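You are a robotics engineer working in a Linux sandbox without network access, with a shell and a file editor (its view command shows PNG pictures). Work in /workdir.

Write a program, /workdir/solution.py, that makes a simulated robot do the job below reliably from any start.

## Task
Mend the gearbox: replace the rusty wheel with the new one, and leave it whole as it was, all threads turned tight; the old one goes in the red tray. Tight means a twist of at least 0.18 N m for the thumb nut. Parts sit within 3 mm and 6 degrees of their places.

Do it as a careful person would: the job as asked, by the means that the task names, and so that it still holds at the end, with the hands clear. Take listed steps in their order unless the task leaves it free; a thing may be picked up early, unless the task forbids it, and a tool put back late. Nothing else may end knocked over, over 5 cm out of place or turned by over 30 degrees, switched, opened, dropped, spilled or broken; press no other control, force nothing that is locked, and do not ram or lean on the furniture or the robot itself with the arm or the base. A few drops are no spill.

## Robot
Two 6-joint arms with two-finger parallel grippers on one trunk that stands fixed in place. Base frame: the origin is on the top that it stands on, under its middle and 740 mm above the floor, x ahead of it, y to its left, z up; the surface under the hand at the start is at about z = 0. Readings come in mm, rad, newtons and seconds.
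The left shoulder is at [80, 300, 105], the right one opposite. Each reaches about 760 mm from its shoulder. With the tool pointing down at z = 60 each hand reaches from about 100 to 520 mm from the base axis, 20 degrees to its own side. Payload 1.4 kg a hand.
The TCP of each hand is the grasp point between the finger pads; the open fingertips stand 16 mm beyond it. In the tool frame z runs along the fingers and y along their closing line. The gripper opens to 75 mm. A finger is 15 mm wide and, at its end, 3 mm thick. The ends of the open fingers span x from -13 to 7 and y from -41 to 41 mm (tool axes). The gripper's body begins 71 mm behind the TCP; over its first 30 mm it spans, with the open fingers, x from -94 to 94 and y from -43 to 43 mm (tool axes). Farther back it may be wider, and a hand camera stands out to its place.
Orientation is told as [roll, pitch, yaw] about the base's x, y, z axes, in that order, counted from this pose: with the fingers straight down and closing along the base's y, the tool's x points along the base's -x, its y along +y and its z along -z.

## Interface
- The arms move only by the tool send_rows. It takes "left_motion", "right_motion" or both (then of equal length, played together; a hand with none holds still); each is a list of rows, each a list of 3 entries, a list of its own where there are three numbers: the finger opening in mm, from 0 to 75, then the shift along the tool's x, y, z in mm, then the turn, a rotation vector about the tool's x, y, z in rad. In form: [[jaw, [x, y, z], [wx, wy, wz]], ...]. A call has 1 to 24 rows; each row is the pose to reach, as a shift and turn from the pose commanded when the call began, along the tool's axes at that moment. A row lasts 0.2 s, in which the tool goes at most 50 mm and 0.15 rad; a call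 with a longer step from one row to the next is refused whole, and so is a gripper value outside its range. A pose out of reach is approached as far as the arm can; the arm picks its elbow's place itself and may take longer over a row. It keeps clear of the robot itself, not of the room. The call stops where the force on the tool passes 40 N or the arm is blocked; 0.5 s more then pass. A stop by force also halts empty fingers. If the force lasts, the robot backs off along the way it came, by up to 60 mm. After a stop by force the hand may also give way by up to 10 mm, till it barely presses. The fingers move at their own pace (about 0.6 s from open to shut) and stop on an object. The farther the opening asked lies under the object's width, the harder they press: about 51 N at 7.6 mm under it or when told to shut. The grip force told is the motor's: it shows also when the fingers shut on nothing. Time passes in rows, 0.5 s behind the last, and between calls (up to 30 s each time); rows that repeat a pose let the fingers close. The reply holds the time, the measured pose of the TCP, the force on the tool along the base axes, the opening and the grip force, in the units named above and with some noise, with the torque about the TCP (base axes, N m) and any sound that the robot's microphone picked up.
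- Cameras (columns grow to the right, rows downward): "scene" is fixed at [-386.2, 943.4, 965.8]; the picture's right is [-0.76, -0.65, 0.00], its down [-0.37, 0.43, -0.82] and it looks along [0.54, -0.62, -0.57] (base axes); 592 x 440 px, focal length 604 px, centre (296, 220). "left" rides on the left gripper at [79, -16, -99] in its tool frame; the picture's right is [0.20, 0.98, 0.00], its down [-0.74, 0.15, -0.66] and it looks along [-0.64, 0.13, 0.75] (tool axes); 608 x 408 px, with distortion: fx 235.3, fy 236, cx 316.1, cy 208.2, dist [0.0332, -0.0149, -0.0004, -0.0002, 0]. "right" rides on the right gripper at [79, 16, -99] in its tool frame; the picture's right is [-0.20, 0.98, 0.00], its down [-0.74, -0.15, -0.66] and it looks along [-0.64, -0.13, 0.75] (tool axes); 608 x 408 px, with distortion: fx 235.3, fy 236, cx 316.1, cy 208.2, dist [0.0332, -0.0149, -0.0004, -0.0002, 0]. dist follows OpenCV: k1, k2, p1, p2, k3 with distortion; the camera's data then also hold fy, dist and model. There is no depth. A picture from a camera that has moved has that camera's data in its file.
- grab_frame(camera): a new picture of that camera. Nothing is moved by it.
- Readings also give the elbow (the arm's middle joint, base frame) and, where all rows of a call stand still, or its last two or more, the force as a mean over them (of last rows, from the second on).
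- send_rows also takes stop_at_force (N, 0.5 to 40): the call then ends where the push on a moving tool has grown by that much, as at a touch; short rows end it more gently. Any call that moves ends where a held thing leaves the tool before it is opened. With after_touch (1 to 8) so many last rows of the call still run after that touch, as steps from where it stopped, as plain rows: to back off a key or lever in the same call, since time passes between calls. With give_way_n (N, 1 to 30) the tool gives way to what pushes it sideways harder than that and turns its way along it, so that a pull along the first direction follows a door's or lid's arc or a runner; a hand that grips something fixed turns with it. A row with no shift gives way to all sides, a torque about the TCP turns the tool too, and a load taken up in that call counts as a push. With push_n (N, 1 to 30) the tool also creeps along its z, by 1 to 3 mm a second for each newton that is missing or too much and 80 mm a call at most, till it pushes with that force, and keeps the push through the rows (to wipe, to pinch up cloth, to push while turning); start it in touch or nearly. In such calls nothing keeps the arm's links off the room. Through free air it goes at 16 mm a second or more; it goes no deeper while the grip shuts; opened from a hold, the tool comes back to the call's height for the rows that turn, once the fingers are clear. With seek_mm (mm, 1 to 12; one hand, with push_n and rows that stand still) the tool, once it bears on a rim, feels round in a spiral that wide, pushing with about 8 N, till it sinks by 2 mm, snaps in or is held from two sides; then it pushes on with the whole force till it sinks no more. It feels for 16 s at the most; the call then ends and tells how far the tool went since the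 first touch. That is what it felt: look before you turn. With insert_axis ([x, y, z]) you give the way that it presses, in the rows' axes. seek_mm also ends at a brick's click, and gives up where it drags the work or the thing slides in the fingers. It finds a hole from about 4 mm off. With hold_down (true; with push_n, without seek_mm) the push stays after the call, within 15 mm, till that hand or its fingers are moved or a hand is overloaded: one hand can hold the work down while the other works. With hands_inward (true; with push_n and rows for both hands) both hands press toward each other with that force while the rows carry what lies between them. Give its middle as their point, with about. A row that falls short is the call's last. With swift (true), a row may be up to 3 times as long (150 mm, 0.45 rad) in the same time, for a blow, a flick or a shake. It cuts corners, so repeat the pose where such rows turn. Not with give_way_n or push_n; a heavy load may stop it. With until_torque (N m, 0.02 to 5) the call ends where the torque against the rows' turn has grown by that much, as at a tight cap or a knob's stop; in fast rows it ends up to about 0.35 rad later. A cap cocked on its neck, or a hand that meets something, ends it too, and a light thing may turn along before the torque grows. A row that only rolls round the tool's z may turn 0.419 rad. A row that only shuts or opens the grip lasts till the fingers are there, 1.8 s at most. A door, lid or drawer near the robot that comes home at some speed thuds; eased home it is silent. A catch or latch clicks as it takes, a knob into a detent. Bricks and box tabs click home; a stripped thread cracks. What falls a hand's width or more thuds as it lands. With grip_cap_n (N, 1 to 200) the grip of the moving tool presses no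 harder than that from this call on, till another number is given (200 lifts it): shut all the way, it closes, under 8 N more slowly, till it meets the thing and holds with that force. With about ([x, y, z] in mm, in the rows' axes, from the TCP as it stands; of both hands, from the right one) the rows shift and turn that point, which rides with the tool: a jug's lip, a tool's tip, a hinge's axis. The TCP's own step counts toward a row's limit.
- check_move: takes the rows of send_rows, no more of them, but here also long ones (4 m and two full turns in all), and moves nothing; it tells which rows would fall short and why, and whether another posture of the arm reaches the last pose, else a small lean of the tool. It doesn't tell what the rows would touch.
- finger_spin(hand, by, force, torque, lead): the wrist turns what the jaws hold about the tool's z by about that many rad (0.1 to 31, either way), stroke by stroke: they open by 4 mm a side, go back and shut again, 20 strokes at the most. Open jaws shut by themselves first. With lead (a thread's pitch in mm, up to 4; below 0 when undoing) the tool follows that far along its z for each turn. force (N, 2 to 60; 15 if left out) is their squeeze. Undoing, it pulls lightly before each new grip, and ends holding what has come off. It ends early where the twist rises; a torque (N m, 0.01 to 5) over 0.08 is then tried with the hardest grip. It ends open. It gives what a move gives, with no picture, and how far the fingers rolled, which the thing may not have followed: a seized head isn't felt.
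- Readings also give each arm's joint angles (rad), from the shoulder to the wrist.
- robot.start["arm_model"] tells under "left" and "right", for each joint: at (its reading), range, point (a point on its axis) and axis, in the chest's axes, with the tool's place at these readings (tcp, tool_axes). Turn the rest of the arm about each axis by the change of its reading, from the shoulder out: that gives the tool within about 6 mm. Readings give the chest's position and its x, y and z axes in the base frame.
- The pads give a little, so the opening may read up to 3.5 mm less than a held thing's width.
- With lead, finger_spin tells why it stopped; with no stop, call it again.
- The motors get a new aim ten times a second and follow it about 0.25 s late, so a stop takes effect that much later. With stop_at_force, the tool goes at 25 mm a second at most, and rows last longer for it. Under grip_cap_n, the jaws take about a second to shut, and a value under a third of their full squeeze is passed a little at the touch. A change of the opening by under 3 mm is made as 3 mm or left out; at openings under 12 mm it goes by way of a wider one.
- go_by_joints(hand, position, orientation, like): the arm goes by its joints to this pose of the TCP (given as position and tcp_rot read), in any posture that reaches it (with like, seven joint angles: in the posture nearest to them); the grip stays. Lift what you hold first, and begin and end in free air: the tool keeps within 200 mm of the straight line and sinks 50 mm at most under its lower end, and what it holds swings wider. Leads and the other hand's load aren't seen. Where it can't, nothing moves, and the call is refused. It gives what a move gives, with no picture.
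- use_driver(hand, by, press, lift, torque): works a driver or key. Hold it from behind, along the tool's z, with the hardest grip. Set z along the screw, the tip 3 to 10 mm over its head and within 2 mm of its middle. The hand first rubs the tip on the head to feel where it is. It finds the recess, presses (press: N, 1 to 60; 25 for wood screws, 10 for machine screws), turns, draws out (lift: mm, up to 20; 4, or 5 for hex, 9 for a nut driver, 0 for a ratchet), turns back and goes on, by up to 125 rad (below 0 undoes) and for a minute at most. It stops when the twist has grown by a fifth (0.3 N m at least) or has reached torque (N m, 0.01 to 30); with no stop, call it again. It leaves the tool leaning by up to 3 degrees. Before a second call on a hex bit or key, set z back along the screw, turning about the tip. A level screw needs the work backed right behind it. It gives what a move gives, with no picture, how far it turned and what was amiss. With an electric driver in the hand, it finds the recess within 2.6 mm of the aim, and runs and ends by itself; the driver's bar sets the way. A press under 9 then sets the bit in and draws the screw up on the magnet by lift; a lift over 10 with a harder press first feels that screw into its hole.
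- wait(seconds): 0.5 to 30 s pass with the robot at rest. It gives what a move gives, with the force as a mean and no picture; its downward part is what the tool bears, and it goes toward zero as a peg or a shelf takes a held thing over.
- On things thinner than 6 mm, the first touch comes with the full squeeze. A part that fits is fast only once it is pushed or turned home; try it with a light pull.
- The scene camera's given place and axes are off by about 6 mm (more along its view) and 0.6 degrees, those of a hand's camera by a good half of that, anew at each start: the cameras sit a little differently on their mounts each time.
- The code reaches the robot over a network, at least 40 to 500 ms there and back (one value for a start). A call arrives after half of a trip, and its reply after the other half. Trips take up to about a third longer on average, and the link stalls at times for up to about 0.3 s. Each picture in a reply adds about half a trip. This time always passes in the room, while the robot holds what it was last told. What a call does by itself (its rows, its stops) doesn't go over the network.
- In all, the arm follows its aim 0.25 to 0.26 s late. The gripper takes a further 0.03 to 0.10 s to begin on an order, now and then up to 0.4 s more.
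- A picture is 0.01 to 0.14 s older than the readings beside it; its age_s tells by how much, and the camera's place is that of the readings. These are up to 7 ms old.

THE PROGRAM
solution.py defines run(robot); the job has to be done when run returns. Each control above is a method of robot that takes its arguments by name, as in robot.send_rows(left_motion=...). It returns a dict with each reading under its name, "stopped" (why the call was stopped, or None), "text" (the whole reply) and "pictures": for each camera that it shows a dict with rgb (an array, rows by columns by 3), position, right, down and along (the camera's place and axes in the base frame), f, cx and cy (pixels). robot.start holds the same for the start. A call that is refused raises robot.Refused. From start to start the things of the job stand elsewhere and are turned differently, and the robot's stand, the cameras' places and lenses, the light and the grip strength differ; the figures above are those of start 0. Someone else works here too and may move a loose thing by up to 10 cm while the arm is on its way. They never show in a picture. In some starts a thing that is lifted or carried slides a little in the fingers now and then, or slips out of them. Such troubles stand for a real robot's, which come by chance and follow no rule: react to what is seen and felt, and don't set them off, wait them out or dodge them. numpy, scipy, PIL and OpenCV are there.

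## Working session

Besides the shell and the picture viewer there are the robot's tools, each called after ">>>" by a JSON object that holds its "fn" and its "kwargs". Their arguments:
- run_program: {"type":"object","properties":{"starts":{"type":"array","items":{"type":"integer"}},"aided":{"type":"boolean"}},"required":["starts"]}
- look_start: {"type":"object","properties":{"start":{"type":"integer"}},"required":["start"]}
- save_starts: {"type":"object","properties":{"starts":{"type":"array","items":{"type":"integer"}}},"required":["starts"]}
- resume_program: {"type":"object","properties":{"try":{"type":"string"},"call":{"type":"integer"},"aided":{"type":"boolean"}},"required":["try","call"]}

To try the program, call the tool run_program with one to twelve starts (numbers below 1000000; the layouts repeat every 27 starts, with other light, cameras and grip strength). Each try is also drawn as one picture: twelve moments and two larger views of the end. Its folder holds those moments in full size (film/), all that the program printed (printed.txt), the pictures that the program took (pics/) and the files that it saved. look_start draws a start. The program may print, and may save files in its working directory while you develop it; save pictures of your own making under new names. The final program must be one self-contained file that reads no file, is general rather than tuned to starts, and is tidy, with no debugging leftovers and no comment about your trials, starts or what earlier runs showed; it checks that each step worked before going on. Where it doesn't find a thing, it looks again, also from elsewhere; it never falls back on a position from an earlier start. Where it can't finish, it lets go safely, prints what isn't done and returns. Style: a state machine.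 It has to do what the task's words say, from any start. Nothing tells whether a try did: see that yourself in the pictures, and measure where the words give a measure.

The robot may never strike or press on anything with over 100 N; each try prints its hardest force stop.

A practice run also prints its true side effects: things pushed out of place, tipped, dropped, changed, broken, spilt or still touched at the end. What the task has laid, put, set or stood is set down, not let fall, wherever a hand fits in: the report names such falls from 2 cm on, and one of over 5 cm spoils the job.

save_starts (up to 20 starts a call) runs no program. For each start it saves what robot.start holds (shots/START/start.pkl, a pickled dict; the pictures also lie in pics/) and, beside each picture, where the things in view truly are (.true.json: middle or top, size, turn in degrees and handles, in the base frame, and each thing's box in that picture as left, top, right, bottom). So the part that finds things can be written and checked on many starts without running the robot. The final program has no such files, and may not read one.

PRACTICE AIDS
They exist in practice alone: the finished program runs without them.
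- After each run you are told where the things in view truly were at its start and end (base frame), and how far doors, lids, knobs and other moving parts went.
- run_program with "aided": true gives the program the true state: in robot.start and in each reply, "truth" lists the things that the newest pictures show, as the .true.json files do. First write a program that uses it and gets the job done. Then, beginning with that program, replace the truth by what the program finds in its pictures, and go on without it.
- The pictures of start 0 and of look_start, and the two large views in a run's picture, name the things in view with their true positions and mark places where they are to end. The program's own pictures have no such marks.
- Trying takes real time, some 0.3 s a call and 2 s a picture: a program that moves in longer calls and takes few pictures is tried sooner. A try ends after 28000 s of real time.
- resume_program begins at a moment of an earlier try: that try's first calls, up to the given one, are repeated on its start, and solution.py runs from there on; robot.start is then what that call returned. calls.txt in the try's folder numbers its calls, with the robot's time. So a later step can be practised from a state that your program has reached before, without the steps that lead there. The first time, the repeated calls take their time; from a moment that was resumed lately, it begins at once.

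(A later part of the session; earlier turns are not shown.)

```bash
cd /workdir && wc -l src/*.py && cat src/50_arm.py
```

```text
  111 src/10_geom.py
  118 src/20_shape.py
   72 src/30_parts.py
  245 src/40_vision.py
  115 src/45_rummage.py
  313 src/50_arm.py
  289 src/60_cell.py
  393 src/70_moves.py
  171 src/80_fit.py
  212 src/90_job.py
 2039 total
# ---------------------------------------------------------------- arms

class Trouble(Exception):
    """A step did not work."""


# The hand camera in the left tool's frame, and the outline that the left hand's fingers show it
# (side, then corners with the fingers shut). The right hand is their mirror image.
CAMERA = frame(proper(np.array([[0.2030, -0.7385, -0.6430], [0.9792, 0.1532, 0.1332], [0.0, -0.6567, 0.7541]])),
               (79.0, -16.35, -99.1))
FINGER_OUTLINE = (
    (-1, [(5.87, -24.71, -53.04), (6.09, -16.62, -34.23), (6.01, -7.04, -11.36), (5.74, -4.63, 2.72),
          (5.81, -2.18, 16.06), (3.74, -0.09, 18.61), (-5.07, 0.41, 16.49), (-18.12, 0.43, 1.17),
          (-54.31, -2.08, -39.07)]),
    (1, [(-42.81, 2.23, -25.54), (-18.03, 0.63, 1.99), (-5.31, 0.6, 15.91), (5.09, 0.58, 15.82),
         (6.01, 2.99, 15.7), (5.66, 5.62, 2.95), (6.0, 7.8, -11.27), (5.74, 23.5, -48.02), (4.42, 24.84, -59.47)]))
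FINGER_SECTIONS = ((-70, -75, 25), (-52, -62, 25), (-31, -46, 16), (-11, -31, 8), (3, -18, 5.5), (16, -6, 3.2))   # z, far x, thickness
FINGER_NEAR, OPEN = 6.2, 75.0
PAD = 8.0           # the middle of the pads lies this far beyond the TCP
GRIPPER_ROW = 292   # the gripper's body fills a hand's picture from here down


@lru_cache(None)
def finger_shape(opening):
    s = Shape()
    for side in (-1, 1):
        s.loft([(rect(far - 1, FINGER_NEAR + 0.7, *sorted([side * opening / 2, side * (opening / 2 + thick + 1)])), z + 0.7)
                for z, far, thick in FINGER_SECTIONS], (0, 0, 0, 0), 0)
    return s


def hand_points(opening):
    return np.vstack([finger_shape(round(opening)).skin, np.c_[circle(100), np.full(24, -71)]])


class Chain:
    """An arm's kinematics."""

    def __init__(self, model, chest):
        self.used = [i for i, axis in enumerate(model["axis"]) if np.any(axis)]
        self.axes = unit(np.array(model["axis"], float)[self.used])
        self.points = np.array(model["point"], float)[self.used] + chest
        self.at, self.range = np.array(model["at"])[self.used], np.array(model["range"])[self.used]
        self.tool = frame(proper(np.array(model["tool_axes"]).T), np.array(model["tcp"]) + chest)
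        self.foot = self.points[0, :2]

    def solve(self, q):
        """The tool's pose and its Jacobian."""
        R, p, axes, points = np.eye(3), np.zeros(3), [], []
        for axis, point, angle in zip(self.axes, self.points, q - self.at):
            axes.append(R @ axis)
            points.append(R @ point + p)
            R = R @ rodrigues(axis * angle)
            p = points[-1] - R @ point
        T = frame(R, p) @ self.tool
        return T, np.vstack([np.cross(axes, T[:3, 3] - np.array(points)).T, np.array(axes).T])

    def pose(self, q):
        return self.solve(q)[0]

    def bearing(self, point):
        return np.arctan2(*(point[:2] - self.foot)[::-1])

    def joints(self, goal):
        """Joint angles for a pose, within their ranges or not; None if there are none."""
        q = np.array([self.bearing(goal[:3, 3]) * self.axes[0, 2], 0.3, 1.7, 1.1, 1.57, 0.0])
        T, J = self.solve(q)
        q[5] = gap(T, goal)[3:] @ J[3:, 5]
        scale = np.array([1, 1, 1, 200, 200, 200.0])
        for _ in range(30):
            T, J = self.solve(q)
            error, J = gap(T, goal) * scale, J * scale[:, None]
            if norm(error) < 0.01:
                return q
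            step = np.linalg.solve(J.T @ J + 10 * np.eye(6), J.T @ error)
            q = q + step * min(1, 0.4 / abs(step).max())
        return None

    def room(self, q):
        """How far the joints are from the nearest end of their ranges, or from a stretched elbow."""
        return min((q - self.range[:, 0]).min(), (self.range[:, 1] - q).min(), q[2] - 0.3)


class Hand:
    """One arm. Poses in and out are true ones; the motors' angles differ from them by offsets."""

    def __init__(self, link, side):
        self.link, self.side = link, side
        start = link.robot.start
        self.chain = Chain(link.models[side], np.array(start["chest position"]))
        self.mirror = np.diag([1.0, 1.0 if side == "left" else -1.0, 1.0])
        self.camera = frame(self.mirror @ CAMERA[:3, :3] @ np.diag([self.mirror[1, 1], 1, 1]), self.mirror @ CAMERA[:3, 3])
        self.offsets, self.calibrated, self.load = np.zeros(6), False, None
        self.aim, self.adrift, self.stopped, self.shunned = self.read_pose(), True, False, []
        self.jaw = min(self.opening, OPEN)

    def reading(self, name):
        return self.link.last[f"{self.side}_{name}"]

    @property
    def opening(self):
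        return self.reading("opening")

    def read_pose(self):
        return frame(Rotation.from_euler("xyz", self.reading("tcp_rot")).as_matrix() @ DOWN, self.reading("position"))

    def read_joints(self):
        q = np.array(self.reading("joint angles"))[self.chain.used]
        T, J = self.chain.solve(q)
        return q + 0.7 * np.linalg.solve(J, gap(T, self.read_pose()))

    def pose(self):
        return self.chain.pose(self.read_joints() + self.offsets)

    def motors(self, pose):
        q = self.chain.joints(pose)
        return None if q is None else q - self.offsets

    def room(self, pose):
        q = self.motors(pose)
        return -1.0 if q is None else self.chain.room(q)

    def radius(self, pose):
        return norm(pose[:2, 3] - self.chain.foot)

    def roll(self, pose):
        return wrap(heading_of(pose) - self.chain.bearing(pose[:3, 3]))

    def reaches(self, pose):
        """Is the pose within the joints' ranges, off the robot itself, and none that the arm has failed to get to?"""
        q = self.motors(pose)
        if q is None or self.chain.room(q) < 0.05 or any(norm(gap(pose, T) * [1, 1, 0.3, 99, 99, 99]) < 25 for T in self.shunned):
            return False
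        T = self.chain.pose(q)
        lean = T[:2, 2] @ unit(T[:2, 3] - self.chain.foot)
        nearest = 174 + 105 * lean - 25 * abs(np.sin(self.roll(T))) - 0.5 * np.clip(T[2, 3] - 60, 0, 40)
        across = T[1, 3] * self.mirror[1, 1] < -150 or norm(T[:2, 3] - self.chain.foot * [1, -1]) < 230
        return nearest < self.radius(T) < 620 and norm(T[:2, 3]) > 125 and not across

    def strain(self, pose):
        """How awkward a pose is for this arm."""
        radius = self.radius(pose)
        return 0.2 * self.roll(pose) ** 2 + 3 * tilt_of(pose) + max(0, radius - 330, 220 - radius) / 100

    def leaned(self, pose):
        """The pose, with the fingers leant outward as far as it takes to reach it."""
        outward = unit(pose[:2, 3] - self.chain.foot)
        for angle in np.arange(0, 0.8, 0.05):
            tried = turned(pose, angle * np.array([outward[1], -outward[0], 0]), pose[:3, 3])
            if self.room(tried) > 0.02:
                return tried
        raise Trouble(f"the {self.side} hand can't reach")

    def way(self, start, goal):
        """Poses from one to another, round the trunk and the arm's foot and within the turn of its wrist."""
        ends = np.array([[*T[:3, 3], self.roll(T), *rotvec(rot_z(-heading_of(T)) @ T[:3, :3] @ DOWN)] for T in (start, goal)])
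        span, poses = ends[1] - ends[0], []
        for row in np.linspace(*ends, 2 + int(max(norm(span[:2]) / 25, abs(span[3]) / 0.2))):
            for centre, wide in ((np.zeros(2), 190), (self.chain.foot, 210)):
                out = row[:2] - centre
                row[:2] = centre + unit(out) * max(norm(out), min(wide, *norm(ends[:, :2] - centre)))
            poses.append(frame(rot_z(self.chain.bearing(row) + row[3]) @ rodrigues(row[4:]) @ DOWN, row[:3]))
        return poses

    def play(self, aims, jaw=None, **options):
        """Sends the motors through these poses. Returns False if the arm stopped short."""
        jaws = np.broadcast_to(self.jaw if jaw is None else jaw, len(aims)).astype(float)
        for i in range(0, len(aims), 24):
            steps = [inverse(self.aim) @ aim for aim in aims[i:i + 24]]
            rows = [[float(j), s[:3, 3].tolist(), rotvec(s[:3, :3]).tolist()] for j, s in zip(jaws[i:], steps)]
            self.jaw = rows[-1][0]
            reply = self.link.call("send_rows", **{f"{self.side}_motion": rows}, **options)
            last = aims[i:i + 24][-1]
            self.aim = frame(proper(last[:3, :3]), last[:3, 3])
            self.stopped = bool(reply["stopped"]) or "out of reach" in reply["text"]
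            if self.stopped:
                self.aim, self.adrift = self.read_pose(), True
            self.check_load()
            if self.stopped:
                return False
        return True

    def anchor(self):
        """Rows count from the motors' aim, which a stop leaves only roughly known. This sets it outright."""
        if self.adrift:
            angles = Rotation.from_matrix(self.aim[:3, :3] @ DOWN).as_euler("xyz")
            with suppress(Trouble):
                self.link.call("go_by_joints", hand=self.side, position=self.aim[:3, 3].tolist(),
                               orientation=angles.tolist(), like=self.reading("joint angles"))
                self.adrift = False

    def check_load(self):
        part = self.load
        if part and self.opening < part.width - 5:
            part.lose(self.pose() @ part.held)
            part.fallen = True
            raise Trouble(f"the {part.name} has slipped out")

    def glide(self, *aims, pace=30.0, rest=1, **options):
        """In straight lines through these poses of the motors."""
        rows = []
        for start, aim in zip([self.aim, *aims], aims):
            way = gap(start, aim)
            n = int(np.ceil(max(norm(way[:3]) / pace, norm(way[3:]) / 0.14, 1e-3)))
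            rows += [nudged(start, way * i / n) for i in range(1, n + 1)]
        return self.play(rows + rows[-1:] * rest, **options)

    def aim_for(self, pose):
        q = self.motors(pose)
        if q is None:
            raise Trouble(f"the {self.side} hand can't reach")
        return self.chain.pose(np.clip(q, self.chain.range[:, 0] + 0.012, self.chain.range[:, 1] - 0.012))

    def move(self, pose, **options):
        return self.glide(self.aim_for(pose), **options)

    def shift(self, step, **options):
        """Moves by a shift from where the motors aim, and so keeps what friction and load take off."""
        now = self.pose()
        return self.glide(nudged(self.aim, gap(self.aim_for(now), self.aim_for(shifted(now, step)))), **options)

    def settle(self, pose, within=0.6, depth=1.0, angle=0.016, tries=8):
        """Works against the joints' friction till the hand is at the pose."""
        goal, boost, before = self.aim_for(pose), 1.0, None
        for _ in range(tries):
            error = gap(self.chain.pose(self.read_joints()), goal)
            if norm(error[:2]) < within and abs(error[2]) < depth and norm(error[3:]) < angle:
                return True
            stuck = before is not None and norm(error[:3] - before) < 0.35 * norm(before)
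            boost, before = min(boost * 1.5, 2.0) if stuck else 0.85, error[:3]
            step = np.r_[error[:3] * min(boost, max(1.0, 1.6 / norm(error[:3]))), 0.7 * error[3:]]
            if norm(gap(goal, nudged(self.aim, step))[:3]) > 15 or not self.glide(nudged(self.aim, step), rest=0):
                break
        return False

    def lead(self):
        """How far the motors aim above the hand, which tells how hard it pulls or pushes."""
        return self.aim[2, 3] - self.read_pose()[2, 3]

    def wiggle(self, radius, twist):
        """Circles out and in again, with a twist to and fro."""
        t = np.linspace(0, 1, 25)[1:]
        size, phase = np.minimum(1, np.minimum(2.5 * t, 4 * (1 - t))), 2 * np.pi * 3.7 * t
        steps = np.c_[radius * np.cos(phase), radius * np.sin(phase), np.zeros((24, 3)), twist * np.sin(0.62 * phase)]
        return self.play([nudged(self.aim, step) for step in steps * size[:, None]])

    def roll_span(self, point):
        """The least and the greatest heading of the upright tool at a point."""
        ends = []
        for step in (-0.1, 0.1):
            heading = self.chain.bearing(point)
            while self.room(pointing(point, heading + step)) > 0.06 and abs(heading - self.chain.bearing(point)) < 2.8:
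                heading += step
            ends.append(heading)
        return ends

    def twirl(self, point, start, end, rise=0.0, **options):
        """Rolls the upright tool about the vertical through a point, from one heading to another."""
        shares = np.linspace(0, 1, 2 + int(abs(end - start) / 0.135))
        poses = [pointing(point + UP * rise * t, start + (end - start) * t) for t in shares]
        return self.glide(*map(self.aim_for, poses), rest=0, **options)

    def grip(self, jaw, **options):
        return self.play([self.aim] * 2, jaw, **options)

    def look(self):
        picture = Picture(self.link.call("grab_frame", camera=self.side)["pictures"][self.side])
        picture.free_rows = GRIPPER_ROW
        self.place_camera(picture)
        return picture

    def place_camera(self, picture):
        tool = self.pose()
        picture.camera, picture.own = tool @ self.camera, [(finger_shape(round(self.opening)), tool)]

    def find_camera(self):
        """Finds how the camera sits on the hand, from the outline of the open fingers."""
        picture, outline = self.look(), Shape()
        for side, corners in FINGER_OUTLINE:
            V = (np.array(corners) + [0, side * self.opening / 2, 0]) @ self.mirror
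            for a, b in zip(V, V[1:]):
                outline.edge(a, b, UP, UP, 1.0, max(1.0, norm(b - a) / 10))
        picture.camera, rows = self.camera, outline.table
        points = apply(inverse(self.camera), rows[:, :3])
        _, outward = picture.outline(points, rows[:, 3:6] @ self.camera[:3, :3] * self.mirror[1, 1])
        grid = lattice(*[np.arange(-15, 15.1, 1.5)] * 3)
        uv, light = picture.pixels(points + (grid @ self.camera[:3, :3])[:, None]), picture.image.max(-1) + 10
        contrast = np.log(picture.sample(uv + 2 * outward, light) / picture.sample(uv - 2 * outward, light))
        moved = frame(p=grid[np.clip(contrast, -0.5, 0.5).mean(1).argmax()])
        moved, share = align(picture, lambda _: rows, moved, [4, 4, 4, 0.006, 0.005, 0.005])
        if share > 0.5:
            self.camera = inverse(moved) @ self.camera
        return share > 0.5


class Link:
    """The robot and its newest readings."""

    def __init__(self, robot):
        self.robot, self.last, self.models = robot, dict(robot.start), robot.start["arm_model"]

    def call(self, name, **arguments):
        try:
            reply = getattr(self.robot, name)(**arguments)
        except self.robot.Refused as refusal:
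            raise Trouble(f"{name} was refused: {refusal}") from refusal
        self.last.update(reply)
        return reply

    def heard(self, sound):
        return sound in self.last["text"].partition("heard:")[2]
```

```bash
cd /workdir && cat src/90_job.py
```

```text
# ---------------------------------------------------------------- the job

class Step(Enum):
    SURVEY = "find the gearbox, the new wheel and the red tray"
    CRANK_OFF = "take off the crank"
    NUTS_OFF = "take off the thumb nuts"
    COVER_OFF = "take off the cover"
    OLD_WHEEL_OUT = "put the rusty wheel in the red tray"
    NEW_WHEEL_IN = "put in the new wheel"
    COVER_ON = "put the cover back"
    NUTS_ON = "turn the thumb nuts on tight"
    CRANK_ON = "put the crank back"
    INSPECT = "look the work over"
    DONE = "done"


class Job(Fitter):
    """One method for each step. Each can be begun again after trouble, and returns the step that follows."""

    def __init__(self, robot):
        super().__init__(robot)
        self.tight = set()

    def survey(self):
        hints = {part: [(part.lying, 0.0)] for part in (self.tray, self.new) if part.lost}
        for hand in self.hands:
            if not hand.calibrated:
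                if not hand.find_camera():
                    self.retire(hand)
                    hand.find_camera()
                self.locate_box(hand)
            self.locate_box(hand)
            for outward, radius in ((-0.75, 205), (-0.2, 260), (0.35, 205)):
                self.overlook(hand, outward, radius)
                picture = self.look(hand)
                for part, seen in hints.items():
                    if best_fit(seen)[1] < 0.8:
                        merit = self.spot(part, picture)
                        seen.append((part.lying, merit))
                        part.lose(best_fit(seen)[0])
        self.locate(self.tray)
        self.locate(self.new)
        return Step.CRANK_OFF

    def put_aside(self, part):
        if part.mounted is not None:
            self.pick(part, self.berth(part)[0])
        if part.hand:
            self.park(part)
        if part.lost:
            self.locate(part)

    def crank_off(self):
        self.table.reserve([])
        self.table.reserve(self.berth(self.cover)[1])
        self.put_aside(self.crank)
        return Step.NUTS_OFF

    def nuts_off(self):
        for nut in self.nuts:
            if nut.mounted is not None:
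                self.unscrew(nut)
            self.put_aside(nut)
        return Step.COVER_OFF

    def cover_off(self):
        self.table.reserve([])
        self.put_aside(self.cover)
        return Step.OLD_WHEEL_OUT

    def in_tray(self, part):
        if part.lying is None or part.lost or self.tray.lost:
            return False
        return (abs(apply(inverse(self.tray.lying) @ part.lying, part.shape.middle)) < (55, 40, 28)).all()

    def old_wheel_out(self):
        old, tray = self.old, self.tray
        for _ in range(4):
            self.locate(tray)
            self.locate(old)
            if self.in_tray(old):
                return Step.NEW_WHEEL_IN
            goal = self.fetch(old, lambda: old.alike(flat(*tray.lying[:2, 3], 4)))
            self.travel(old.hand, raised(goal, CRUISE) @ inverse(old.held))
            if not self.spot(tray, self.look(old.hand)):
                tray.lose(tray.lying)
            elif norm(gap(goal, tray.lying)[:2]) < 12:
                self.set_down(old, goal)
        raise Trouble("the rusty wheel is not in the tray")

    def brass_turn(self, hand):
        """By how much the brass wheel is turned from how it stood."""
        brass = self.brass
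        guesses = [brass.mounted @ flat(0, 0, 0, k * TOOTH / 4) for k in (0, 1, -1, 2)]
        pose, share = self.fit_mounted(brass, self.see_box(hand), guesses, [0.2, 0.2, 0.2, 0.002, 0.002, 0.2])
        if share > 0.25:
            brass.mounted = brass.seat @ flat(0, 0, 0, wrap(yaw_of(pose) - yaw_of(brass.seat), TOOTH))
        return yaw_of(brass.mounted) - yaw_of(brass.seat)

    def mount(self, part, seat):
        self.insert(part, seat, seat[2, 3])
        hand = part.hand
        self.let_go(part, mounted=seat)
        self.check_seat(part, hand)
        return hand

    def new_wheel_in(self):
        new = self.new
        seat = self.seat_for(new, new.seat)
        self.travel(new.hand, self.box @ raised(seat, 48) @ inverse(new.held))
        hand = self.mount(new, seat @ flat(0, 0, 0, -self.brass_turn(new.hand)))
        self.brass_turn(hand)
        return Step.COVER_ON

    def cover_on(self):
        self.mount(self.cover, self.seat_for(self.cover, self.cover.seat))
        return Step.NUTS_ON

    def nuts_on(self):
        for nut in self.nuts:
            if nut in self.tight:
                continue
            if nut.mounted is not None:
                self.unscrew(nut)
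            seat = self.seat_for(nut, nut.seat)
            self.insert(nut, seat, THREAD_START)
            hand = nut.hand
            nut.place(mounted=raised(seat, THREAD_START - seat[2, 3]))
            self.screw_down(hand, nut)
            self.check_seat(nut, hand)
            self.tight.add(nut)
        return Step.CRANK_ON

    def crank_on(self):
        crank = self.crank
        turn = yaw_of(self.brass.mounted) - yaw_of(self.brass.seat)
        seat = self.seat_for(crank, crank.seat @ flat(0, 0, 0, turn))
        self.insert(crank, seat, seat[2, 3])
        self.snap_home(crank)
        hand = crank.hand
        hand.glide(turned(hand.aim, -turn * UP, hand.aim[:3, 3]))
        self.let_go(crank, mounted=crank.seat)
        self.check_seat(crank, hand)
        return Step.INSPECT

    def inspect(self):
        for part in (self.tray, self.old):
            if not part.hand:
                part.lose(part.lying)
        self.old_wheel_out()
        for part in (self.crank, *self.nuts, self.cover):
            self.check_seat(part, self.nearest_hand(self.box[:3, 3]))
        return Step.DONE

    def is_settled(self, part):
        """Has a fallen part come to rest where it may stay: on its own pin, in the tray if it is scrap, or upright and free?"""
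        pose = inverse(self.box) @ part.lying
        off = gap(min(part.alike(part.seat), key=lambda T: norm(gap(T, pose)[3:])), pose)
        if norm(off[:2]) < 2.5 and norm(off[3:5]) < 0.2 and abs(off[5]) < 0.4 and pose[2, 3] < part.entry - 1:
            part.place(mounted=flat(*part.seat[:2, 3], max(pose[2, 3], part.seat[2, 3]), yaw_of(pose)))
            part.fallen = False
        elif part.askew(pose) < 0.15 and pose[2, 3] < 12 and self.clearance(apply(part.lying, part.shape.skin), part) > 12:
            part.fallen = False
        return not part.fallen or (part is self.old and self.in_tray(part))

    def retrieve(self, part):
        """Stands a fallen part on the table. One that lies far from upright is turned in several goes."""
        for _ in range(6):
            if not part.hand:
                self.locate(part)
                if self.is_settled(part):
                    return
                self.pick(part)
            self.park(part)
        raise Trouble(f"the {part.name} doesn't stay upright")

    def unclench(self):
        """Frees every hand that carries nothing from what it may be gripping."""
        for hand in self.hands:
            if not hand.load and hand.jaw == 0:
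                hand.grip(min(OPEN, hand.opening + 14))

    def withdraw(self):
        """Sets down what is held, and takes the hands out of the way."""
        for hand in self.hands:
            try:
                self.unclench()
                if hand.load:
                    self.park(hand.load)
                self.retire(hand)
            except Trouble as trouble:
                print(f"The {hand.side} hand is not clear: {trouble}.")

    def work(self, step):
        failures = Counter()
        while step is not Step.DONE and failures[step] < 6:
            try:
                self.unclench()
                for part in self.parts:
                    if part.fallen:
                        self.retrieve(part)
                step = getattr(self, step.name.lower())()
            except Trouble as trouble:
                failures[step] += 1
                print(f"Trouble with '{step.value}': {trouble}.")
        self.withdraw()
        left = list(Step)[list(Step).index(step):-1]
        print("Not done: " + "; ".join(s.value for s in left) + "." if left else "The gearbox is mended.")


def run(robot):
    Job(robot).work(Step.SURVEY)
```

```bash
cd /workdir && cat src/60_cell.py
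```

```text
# ---------------------------------------------------------------- what the robot knows

ALL_ROUND = np.arange(0, 2 * np.pi - 0.01, np.pi / 12)


class Part:
    """A loose thing. It is mounted on the gearbox, held in a hand or lying about, and may be lost."""

    def __init__(self, name, shape, hues, period, seat=None, entry=0.0, pinches=(), width=0.0,
                 headings=ALL_ROUND, rest=np.eye(4)):
        self.name, self.shape, self.hues = name, shape, hues
        self.period = period                    # the least turn after which it looks the same
        self.seat, self.entry = seat, entry     # its place in the gearbox, and the height where it meets its pin
        self.pinches = np.array(pinches, float)  # the middles of its round pieces; the first is the one to hold
        self.width, self.headings = width, headings
        self.rest = rest                        # how it lies on a table
        self.mounted = seat                     # its pose in the gearbox's frame
        self.lying, self.lost = None, False     # its pose in the base frame; if lost, the last one known
        self.fallen = False                     # it may lie any way up, and on other things
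        self.hand = self.held = None

    @property
    def jaw(self):
        return self.width + 14

    def place(self, mounted=None, lying=None, hand=None, held=None):
        if self.hand:
            self.hand.load = None
        self.mounted, self.lying, self.lost = mounted, lying, False
        self.hand, self.held = hand, held
        if hand:
            hand.load = self

    def lose(self, near=None):
        self.place(lying=near)
        self.lost = True

    def grip(self, heading, lean, piece=0):
        """A tool's pose in the part's frame."""
        return pointing(self.pinches[piece], heading, lean) @ flat(0, 0, -PAD)

    def stance(self, grip):
        """How it meets a table in this grip: as nearly at rest as it can with the hand clear of the table."""
        T, hand = self.rest, apply(grip, hand_points(self.jaw))
        while (down := (T @ grip)[:3, 2])[2] > -0.85 and apply(T, hand)[:, 2].min() < 0:
            T = turned(T, 0.03 * unit(np.cross(down, -UP)), T[:3, 3])
            T = raised(T, -apply(T, self.shape.skin)[:, 2].min())
        return T

    def askew(self, pose):
        """The angle by which a pose is tipped from lying at rest."""
        return np.arccos(np.clip(pose[2, :3] @ self.rest[2, :3], -1, 1))

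    def alike(self, pose):
        return [pose @ flat(0, 0, 0, yaw) for yaw in np.arange(0, 2 * np.pi - 0.01, self.period)]


class Table:
    """Where the table was bare when it was last seen."""
    STEP, CORNER, CELLS = 5.0, np.array([0.0, -600.0]), (101, 241)

    def __init__(self):
        self.points = lattice(*map(np.arange, self.CELLS), [0]).reshape(*self.CELLS, 3) * self.STEP + [*self.CORNER, 0]
        self.bare, self.ever = np.zeros((2, *self.CELLS), np.uint8)
        self.reserve([])

    def cells(self, points):
        return ((points[..., :2] - self.CORNER) / self.STEP).round().astype(np.int32).clip(0, np.array(self.CELLS) - 1)

    def reserve(self, outlines):
        """From now on these patches, and no others, are kept free."""
        self.open = np.ones(self.CELLS, np.uint8)
        for points in outlines:
            cv2.fillConvexPoly(self.open, cv2.convexHull(self.cells(points)[:, ::-1].astype(np.int32)), 0)
        self.measure()

    def measure(self):
        self.distance = self.STEP * cv2.distanceTransform(np.pad(self.bare * self.open, 1), cv2.DIST_L2, 5)[1:-1, 1:-1]

    def learn(self, picture, carried):
        eye, uv = picture.camera[:3, 3], picture.project(self.points)
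        wood = cv2.medianBlur(picture.hue("wood").astype(np.float32), 5)
        glare = (picture.hue("grey") > 0.3) & (picture.tint[2] > 0.2) & (wood < 0.5)
        unclear = np.maximum(picture.covered(carried), cv2.dilate(glare.astype(np.float32), np.ones((5, 5))))
        seen = picture.holds(uv) & (norm(self.points - eye) < 2.3 * eye[2]) & (picture.sample(uv, unclear) == 0)
        self.bare[seen] = picture.sample(uv, wood)[seen] > 0.5
        self.ever |= cv2.dilate(self.bare, np.ones((3, 3)))
        self.measure()

    def was_bare(self, points):
        return self.ever[tuple(self.cells(points).T)] > 0

    def room(self, points):
        """How far it is from each point to the nearest place that is not known to be bare."""
        cell = self.cells(points)
        return self.distance[cell[..., 0], cell[..., 1]]


def moved_rows(rows, T):
    return np.c_[apply(T, rows[:, :3]), rows[:, 3:6] @ T[:3, :3].T, rows[:, 6:]]


def best_fit(fits):
    return max(fits, key=lambda fit: fit[1])


class Cell:
    """The hands, the gearbox and the loose things, and how pictures bring them up to date."""

    def __init__(self, robot):
        self.link, self.table = Link(robot), Table()
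        self.hands = [Hand(self.link, side) for side in ("right", "left")]
        self.housing, self.pole, self.box = housing_shape(), pole_shape(), None
        # Kalman filter: the gearbox's x, y and yaw, then the joint offsets of both arms
        self.state, self.spread = np.zeros(15), np.eye(15) * 0.04 ** 2

        wheel, nut, grey = wheel_shape(), nut_shape(), ("grey",)
        along_arm = np.add.outer([-np.pi / 2, np.pi / 2], [0, -0.25, 0.25]).ravel()
        self.crank = Part("crank", crank_shape(), ("grey", "red"), 2 * np.pi, flat(SHAFT, 0, 49), 63.5,
                          [(0, 0, 12.5), (0, 97.2, 42.6)], 26, along_arm, frame(rodrigues([-0.187, 0, 0]), (0, 0, 2.4)))
        self.nuts = [Part("thumb nut", nut, ("dark",), TOOTH, flat(x, 0, 46.2), 58, [(0, 0, 11.5)], 29) for x in STUDS]
        self.cover = Part("cover", cover_shape(), grey, 2 * np.pi, flat(0, 0, 42), 60, [(*KNOB, 15.5)], 17.5)
        self.old, self.new = [Part(name, wheel, hues, TOOTH, flat(AXLE, 0, 28), 43, [(0, 0, 22.5)], 21)
                              for name, hues in (("rusty wheel", ("rust",)), ("new wheel", grey))]
        self.brass = Part("brass wheel", brass_shape(), (), TOOTH, flat(SHAFT, 0, 28, TOOTH / 2))
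        self.tray = Part("red tray", tray_shape(), ("red",), np.pi)
        self.parts = [self.crank, *self.nuts, self.cover, self.old, self.new, self.brass, self.tray]
        self.new.lose()
        self.tray.lose()

    def pose_of(self, part):
        if part.hand:
            return part.hand.pose() @ part.held
        return part.lying if part.mounted is None else self.box @ part.mounted

    def carried(self):
        return [(hand.load.shape, self.pose_of(hand.load)) for hand in self.hands if hand.load]

    def things(self, but=None):
        """Shape and pose of all that is known to stand on the table."""
        if self.box is None:
            return []
        standing = [p for p in self.parts if p is not but and not p.hand and not p.lost]
        return [(self.housing, self.box), (self.pole, np.eye(4))] + [(p.shape, self.pose_of(p)) for p in standing]

    def clearance(self, points, but=None):
        least = 100.0
        for shape, pose in self.things(but):
            local = apply(inverse(pose), points)
            near = local[((local > shape.skin.min(0) - 40) & (local < shape.skin.max(0) + 40)).all(1)]
            if len(near):
                least = min(least, shape.distance(near).min())
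        return least

    def look(self, hand):
        picture = hand.look()
        hand.check_load()
        if hand.load:
            self.fit_held(hand.load, picture)
        if hand.calibrated:
            self.table.learn(picture, self.carried())
        return picture

    def fit_held(self, part, picture, doubt=0.5):
        """How the part sits in the fingers: about as before, unless the picture says that it has slid or tipped."""
        tool = part.hand.pose()

        def fit(slid, tipped):
            held = raised(part.held, slid)
            slack = [doubt, 0.5, 3 if slid or tipped else doubt, 0.005, 0.1 if tipped else 0.006, 0.04]
            T, share = align(picture, lambda T: moved_rows(picture.visible(part.shape, T @ held), held), tool, slack,
                             WIDE if tipped else FINE)
            return inverse(tool) @ T @ held, share - 0.03 * bool(slid) - 0.06 * tipped

        held, share = best_fit(fit(slid, tipped) for slid in (0, 3, 6, 9, 12) for tipped in (False, True))
        if share > 0.25:
            part.held = held
        return share

    # -------- the gearbox

    def box_rows(self, picture, box):
        pieces = [(self.housing, np.eye(4))] + [(p.shape, p.mounted) for p in self.parts if p.mounted is not None]
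        placed, carried = [(shape, box @ at) for shape, at in pieces], self.carried()
        return np.vstack([moved_rows(picture.visible(*placed[i], carried + placed[:i] + placed[i + 1:]), at)
                          for i, (_, at) in enumerate(pieces)])

    def find_box(self, picture):
        def fit(guess, stages):
            return align(picture, lambda box: self.box_rows(picture, box), guess, [15, 15, 15, 0.1, 0.1, 0.1], stages)

        best = (None, 0) if self.box is None else fit(self.box, WIDE[1:])
        if best[1] < 0.42:
            for guess in plate_guesses(picture, self.carried()):
                pose, share = fit(guess, WIDE)
                best = best_fit([best, (pose, share), *([fit(pose, WIDE)] if share > 0.2 else [])])
                if best[1] > 0.42:
                    break
        return best

    def sight_box(self, hand, picture=None):
        """Sets the hand's pose by the gearbox in a new picture, and returns that. None if it doesn't show."""
        picture = picture or self.look(hand)
        seen, share = self.find_box(picture)
        if share < 0.38 or not self.reckon(hand, inverse(seen) @ hand.pose()):
            return None
        hand.place_camera(picture)
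        return picture

    def reckon(self, hand, relative):
        """Brings in a sighting of the tool's pose in the gearbox's frame. False if it can't be true."""
        q, own = hand.read_joints(), 3 + 6 * self.hands.index(hand) + np.arange(6)

        def update(state, spread):
            now = state
            for _ in range(3):
                tool, J = hand.chain.solve(q + now[own])
                box = flat(now[0], now[1], 0, now[2])
                H = np.zeros((6, 15))
                H[:, own], H[0, 0], H[1, 1], H[:, 2] = J, -1, -1, -np.r_[np.cross(UP, tool[:3, 3] - box[:3, 3]), UP]
                miss = gap(tool, box @ relative) + H @ (now - state)
                S = H @ spread @ H.T + np.diag([1.0] * 3 + [0.006 ** 2] * 3) + J @ J.T * 0.004 ** 2
                gain = np.linalg.solve(S, H @ spread).T
                now = state + gain @ miss
            return now, spread - gain @ H @ spread, miss @ np.linalg.solve(S, miss)

        state, spread, surprise = update(self.state, self.spread + np.diag([0.05, 0.05, 1e-6] + [1e-7] * 12))
        if self.box is None or surprise > 25:
            box = hand.chain.pose(q + self.state[own]) @ inverse(relative)
            spread = self.spread.copy()
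            spread[:3], spread[:, :3] = 0, 0
            state, spread, surprise = update(np.r_[box[:2, 3], yaw_of(box), self.state[3:]],
                                             spread + np.diag([1e4, 1e4, 1] + [0] * 12))
            if surprise > 60:
                return False
        self.state, self.spread, self.box = state, spread, flat(state[0], state[1], 0, state[2])
        hand.offsets, hand.calibrated = state[own], True
        for _ in range(2):
            tool, J = hand.chain.solve(q + hand.offsets)
            hand.offsets = hand.offsets + np.linalg.solve(J, gap(tool, self.box @ relative))
        return True

    def fit_mounted(self, part, picture, guesses, slack):
        """The pose in the gearbox's frame that fits best, from any of the guesses, and the share of edges found."""
        others = self.things(part) + self.carried()
        pose, share = best_fit(align(picture, lambda T: picture.visible(part.shape, T, others), self.box @ guess, slack)
                               for guess in guesses)
        return inverse(self.box) @ pose, share

    # -------- loose things

    def spot(self, part, picture):
        """Looks for a lying part in a picture, first where it was. How well it shows, or 0."""
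        others = self.things(part) + self.carried()
        finder = Finder(picture, part.shape, part.hues, [thing for thing in others if thing[0] is not self.tray.shape])
        phases = [flat(0, 0, 0, k * TOOTH / 3) for k in ((0, 1, -1) if part in (self.old, self.new) else (0,))]

        def fit(guess):
            pose, share = best_fit(align(picture, lambda T: picture.visible(part.shape, T, others), guess @ phase,
                                         [8, 8, 4, 0.015, 0.015, 0.15], WIDE) for phase in phases)
            colour = finder.score(pose)
            return pose, (share + colour / 4) * (colour > 0.35 and -12 < pose[2, 3] < 25)

        pose, merit = (None, 0) if part.lost else fit(part.lying)
        if merit < 0.72:
            yaws = np.arange(0, part.period, 0.26) if part.period > 1 else [0]
            stances = [flat(0, 0, 0, yaw) @ part.rest for yaw in yaws]
            fits = [fit(guess) for guess in finder.guesses(self.table.points, stances)]
            pose, merit = best_fit([(pose, merit + 0.07), *fits])
        if merit < 0.5:
            return 0.0
        part.place(lying=pose)
        return merit

    def look_about(self, hand):
        """A picture, whose place is set by the gearbox if that shows."""
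        picture = self.look(hand)
        return self.sight_box(hand, picture) or picture

    def follow(self, part, hand):
        """Looks whether a lying part is where it was, and brings its pose up to date."""
        if not part.fallen:
            return self.spot(part, self.look(hand))
        picture, others = self.look_about(hand), self.things(part)
        part.lying, share = best_fit(align(picture, lambda T: picture.visible(part.shape, T, others), part.lying,
                                           [1.5] * 3 + [0.03] * 3, stages) for stages in (FINE, WIDE))
        return share > 0.2
```

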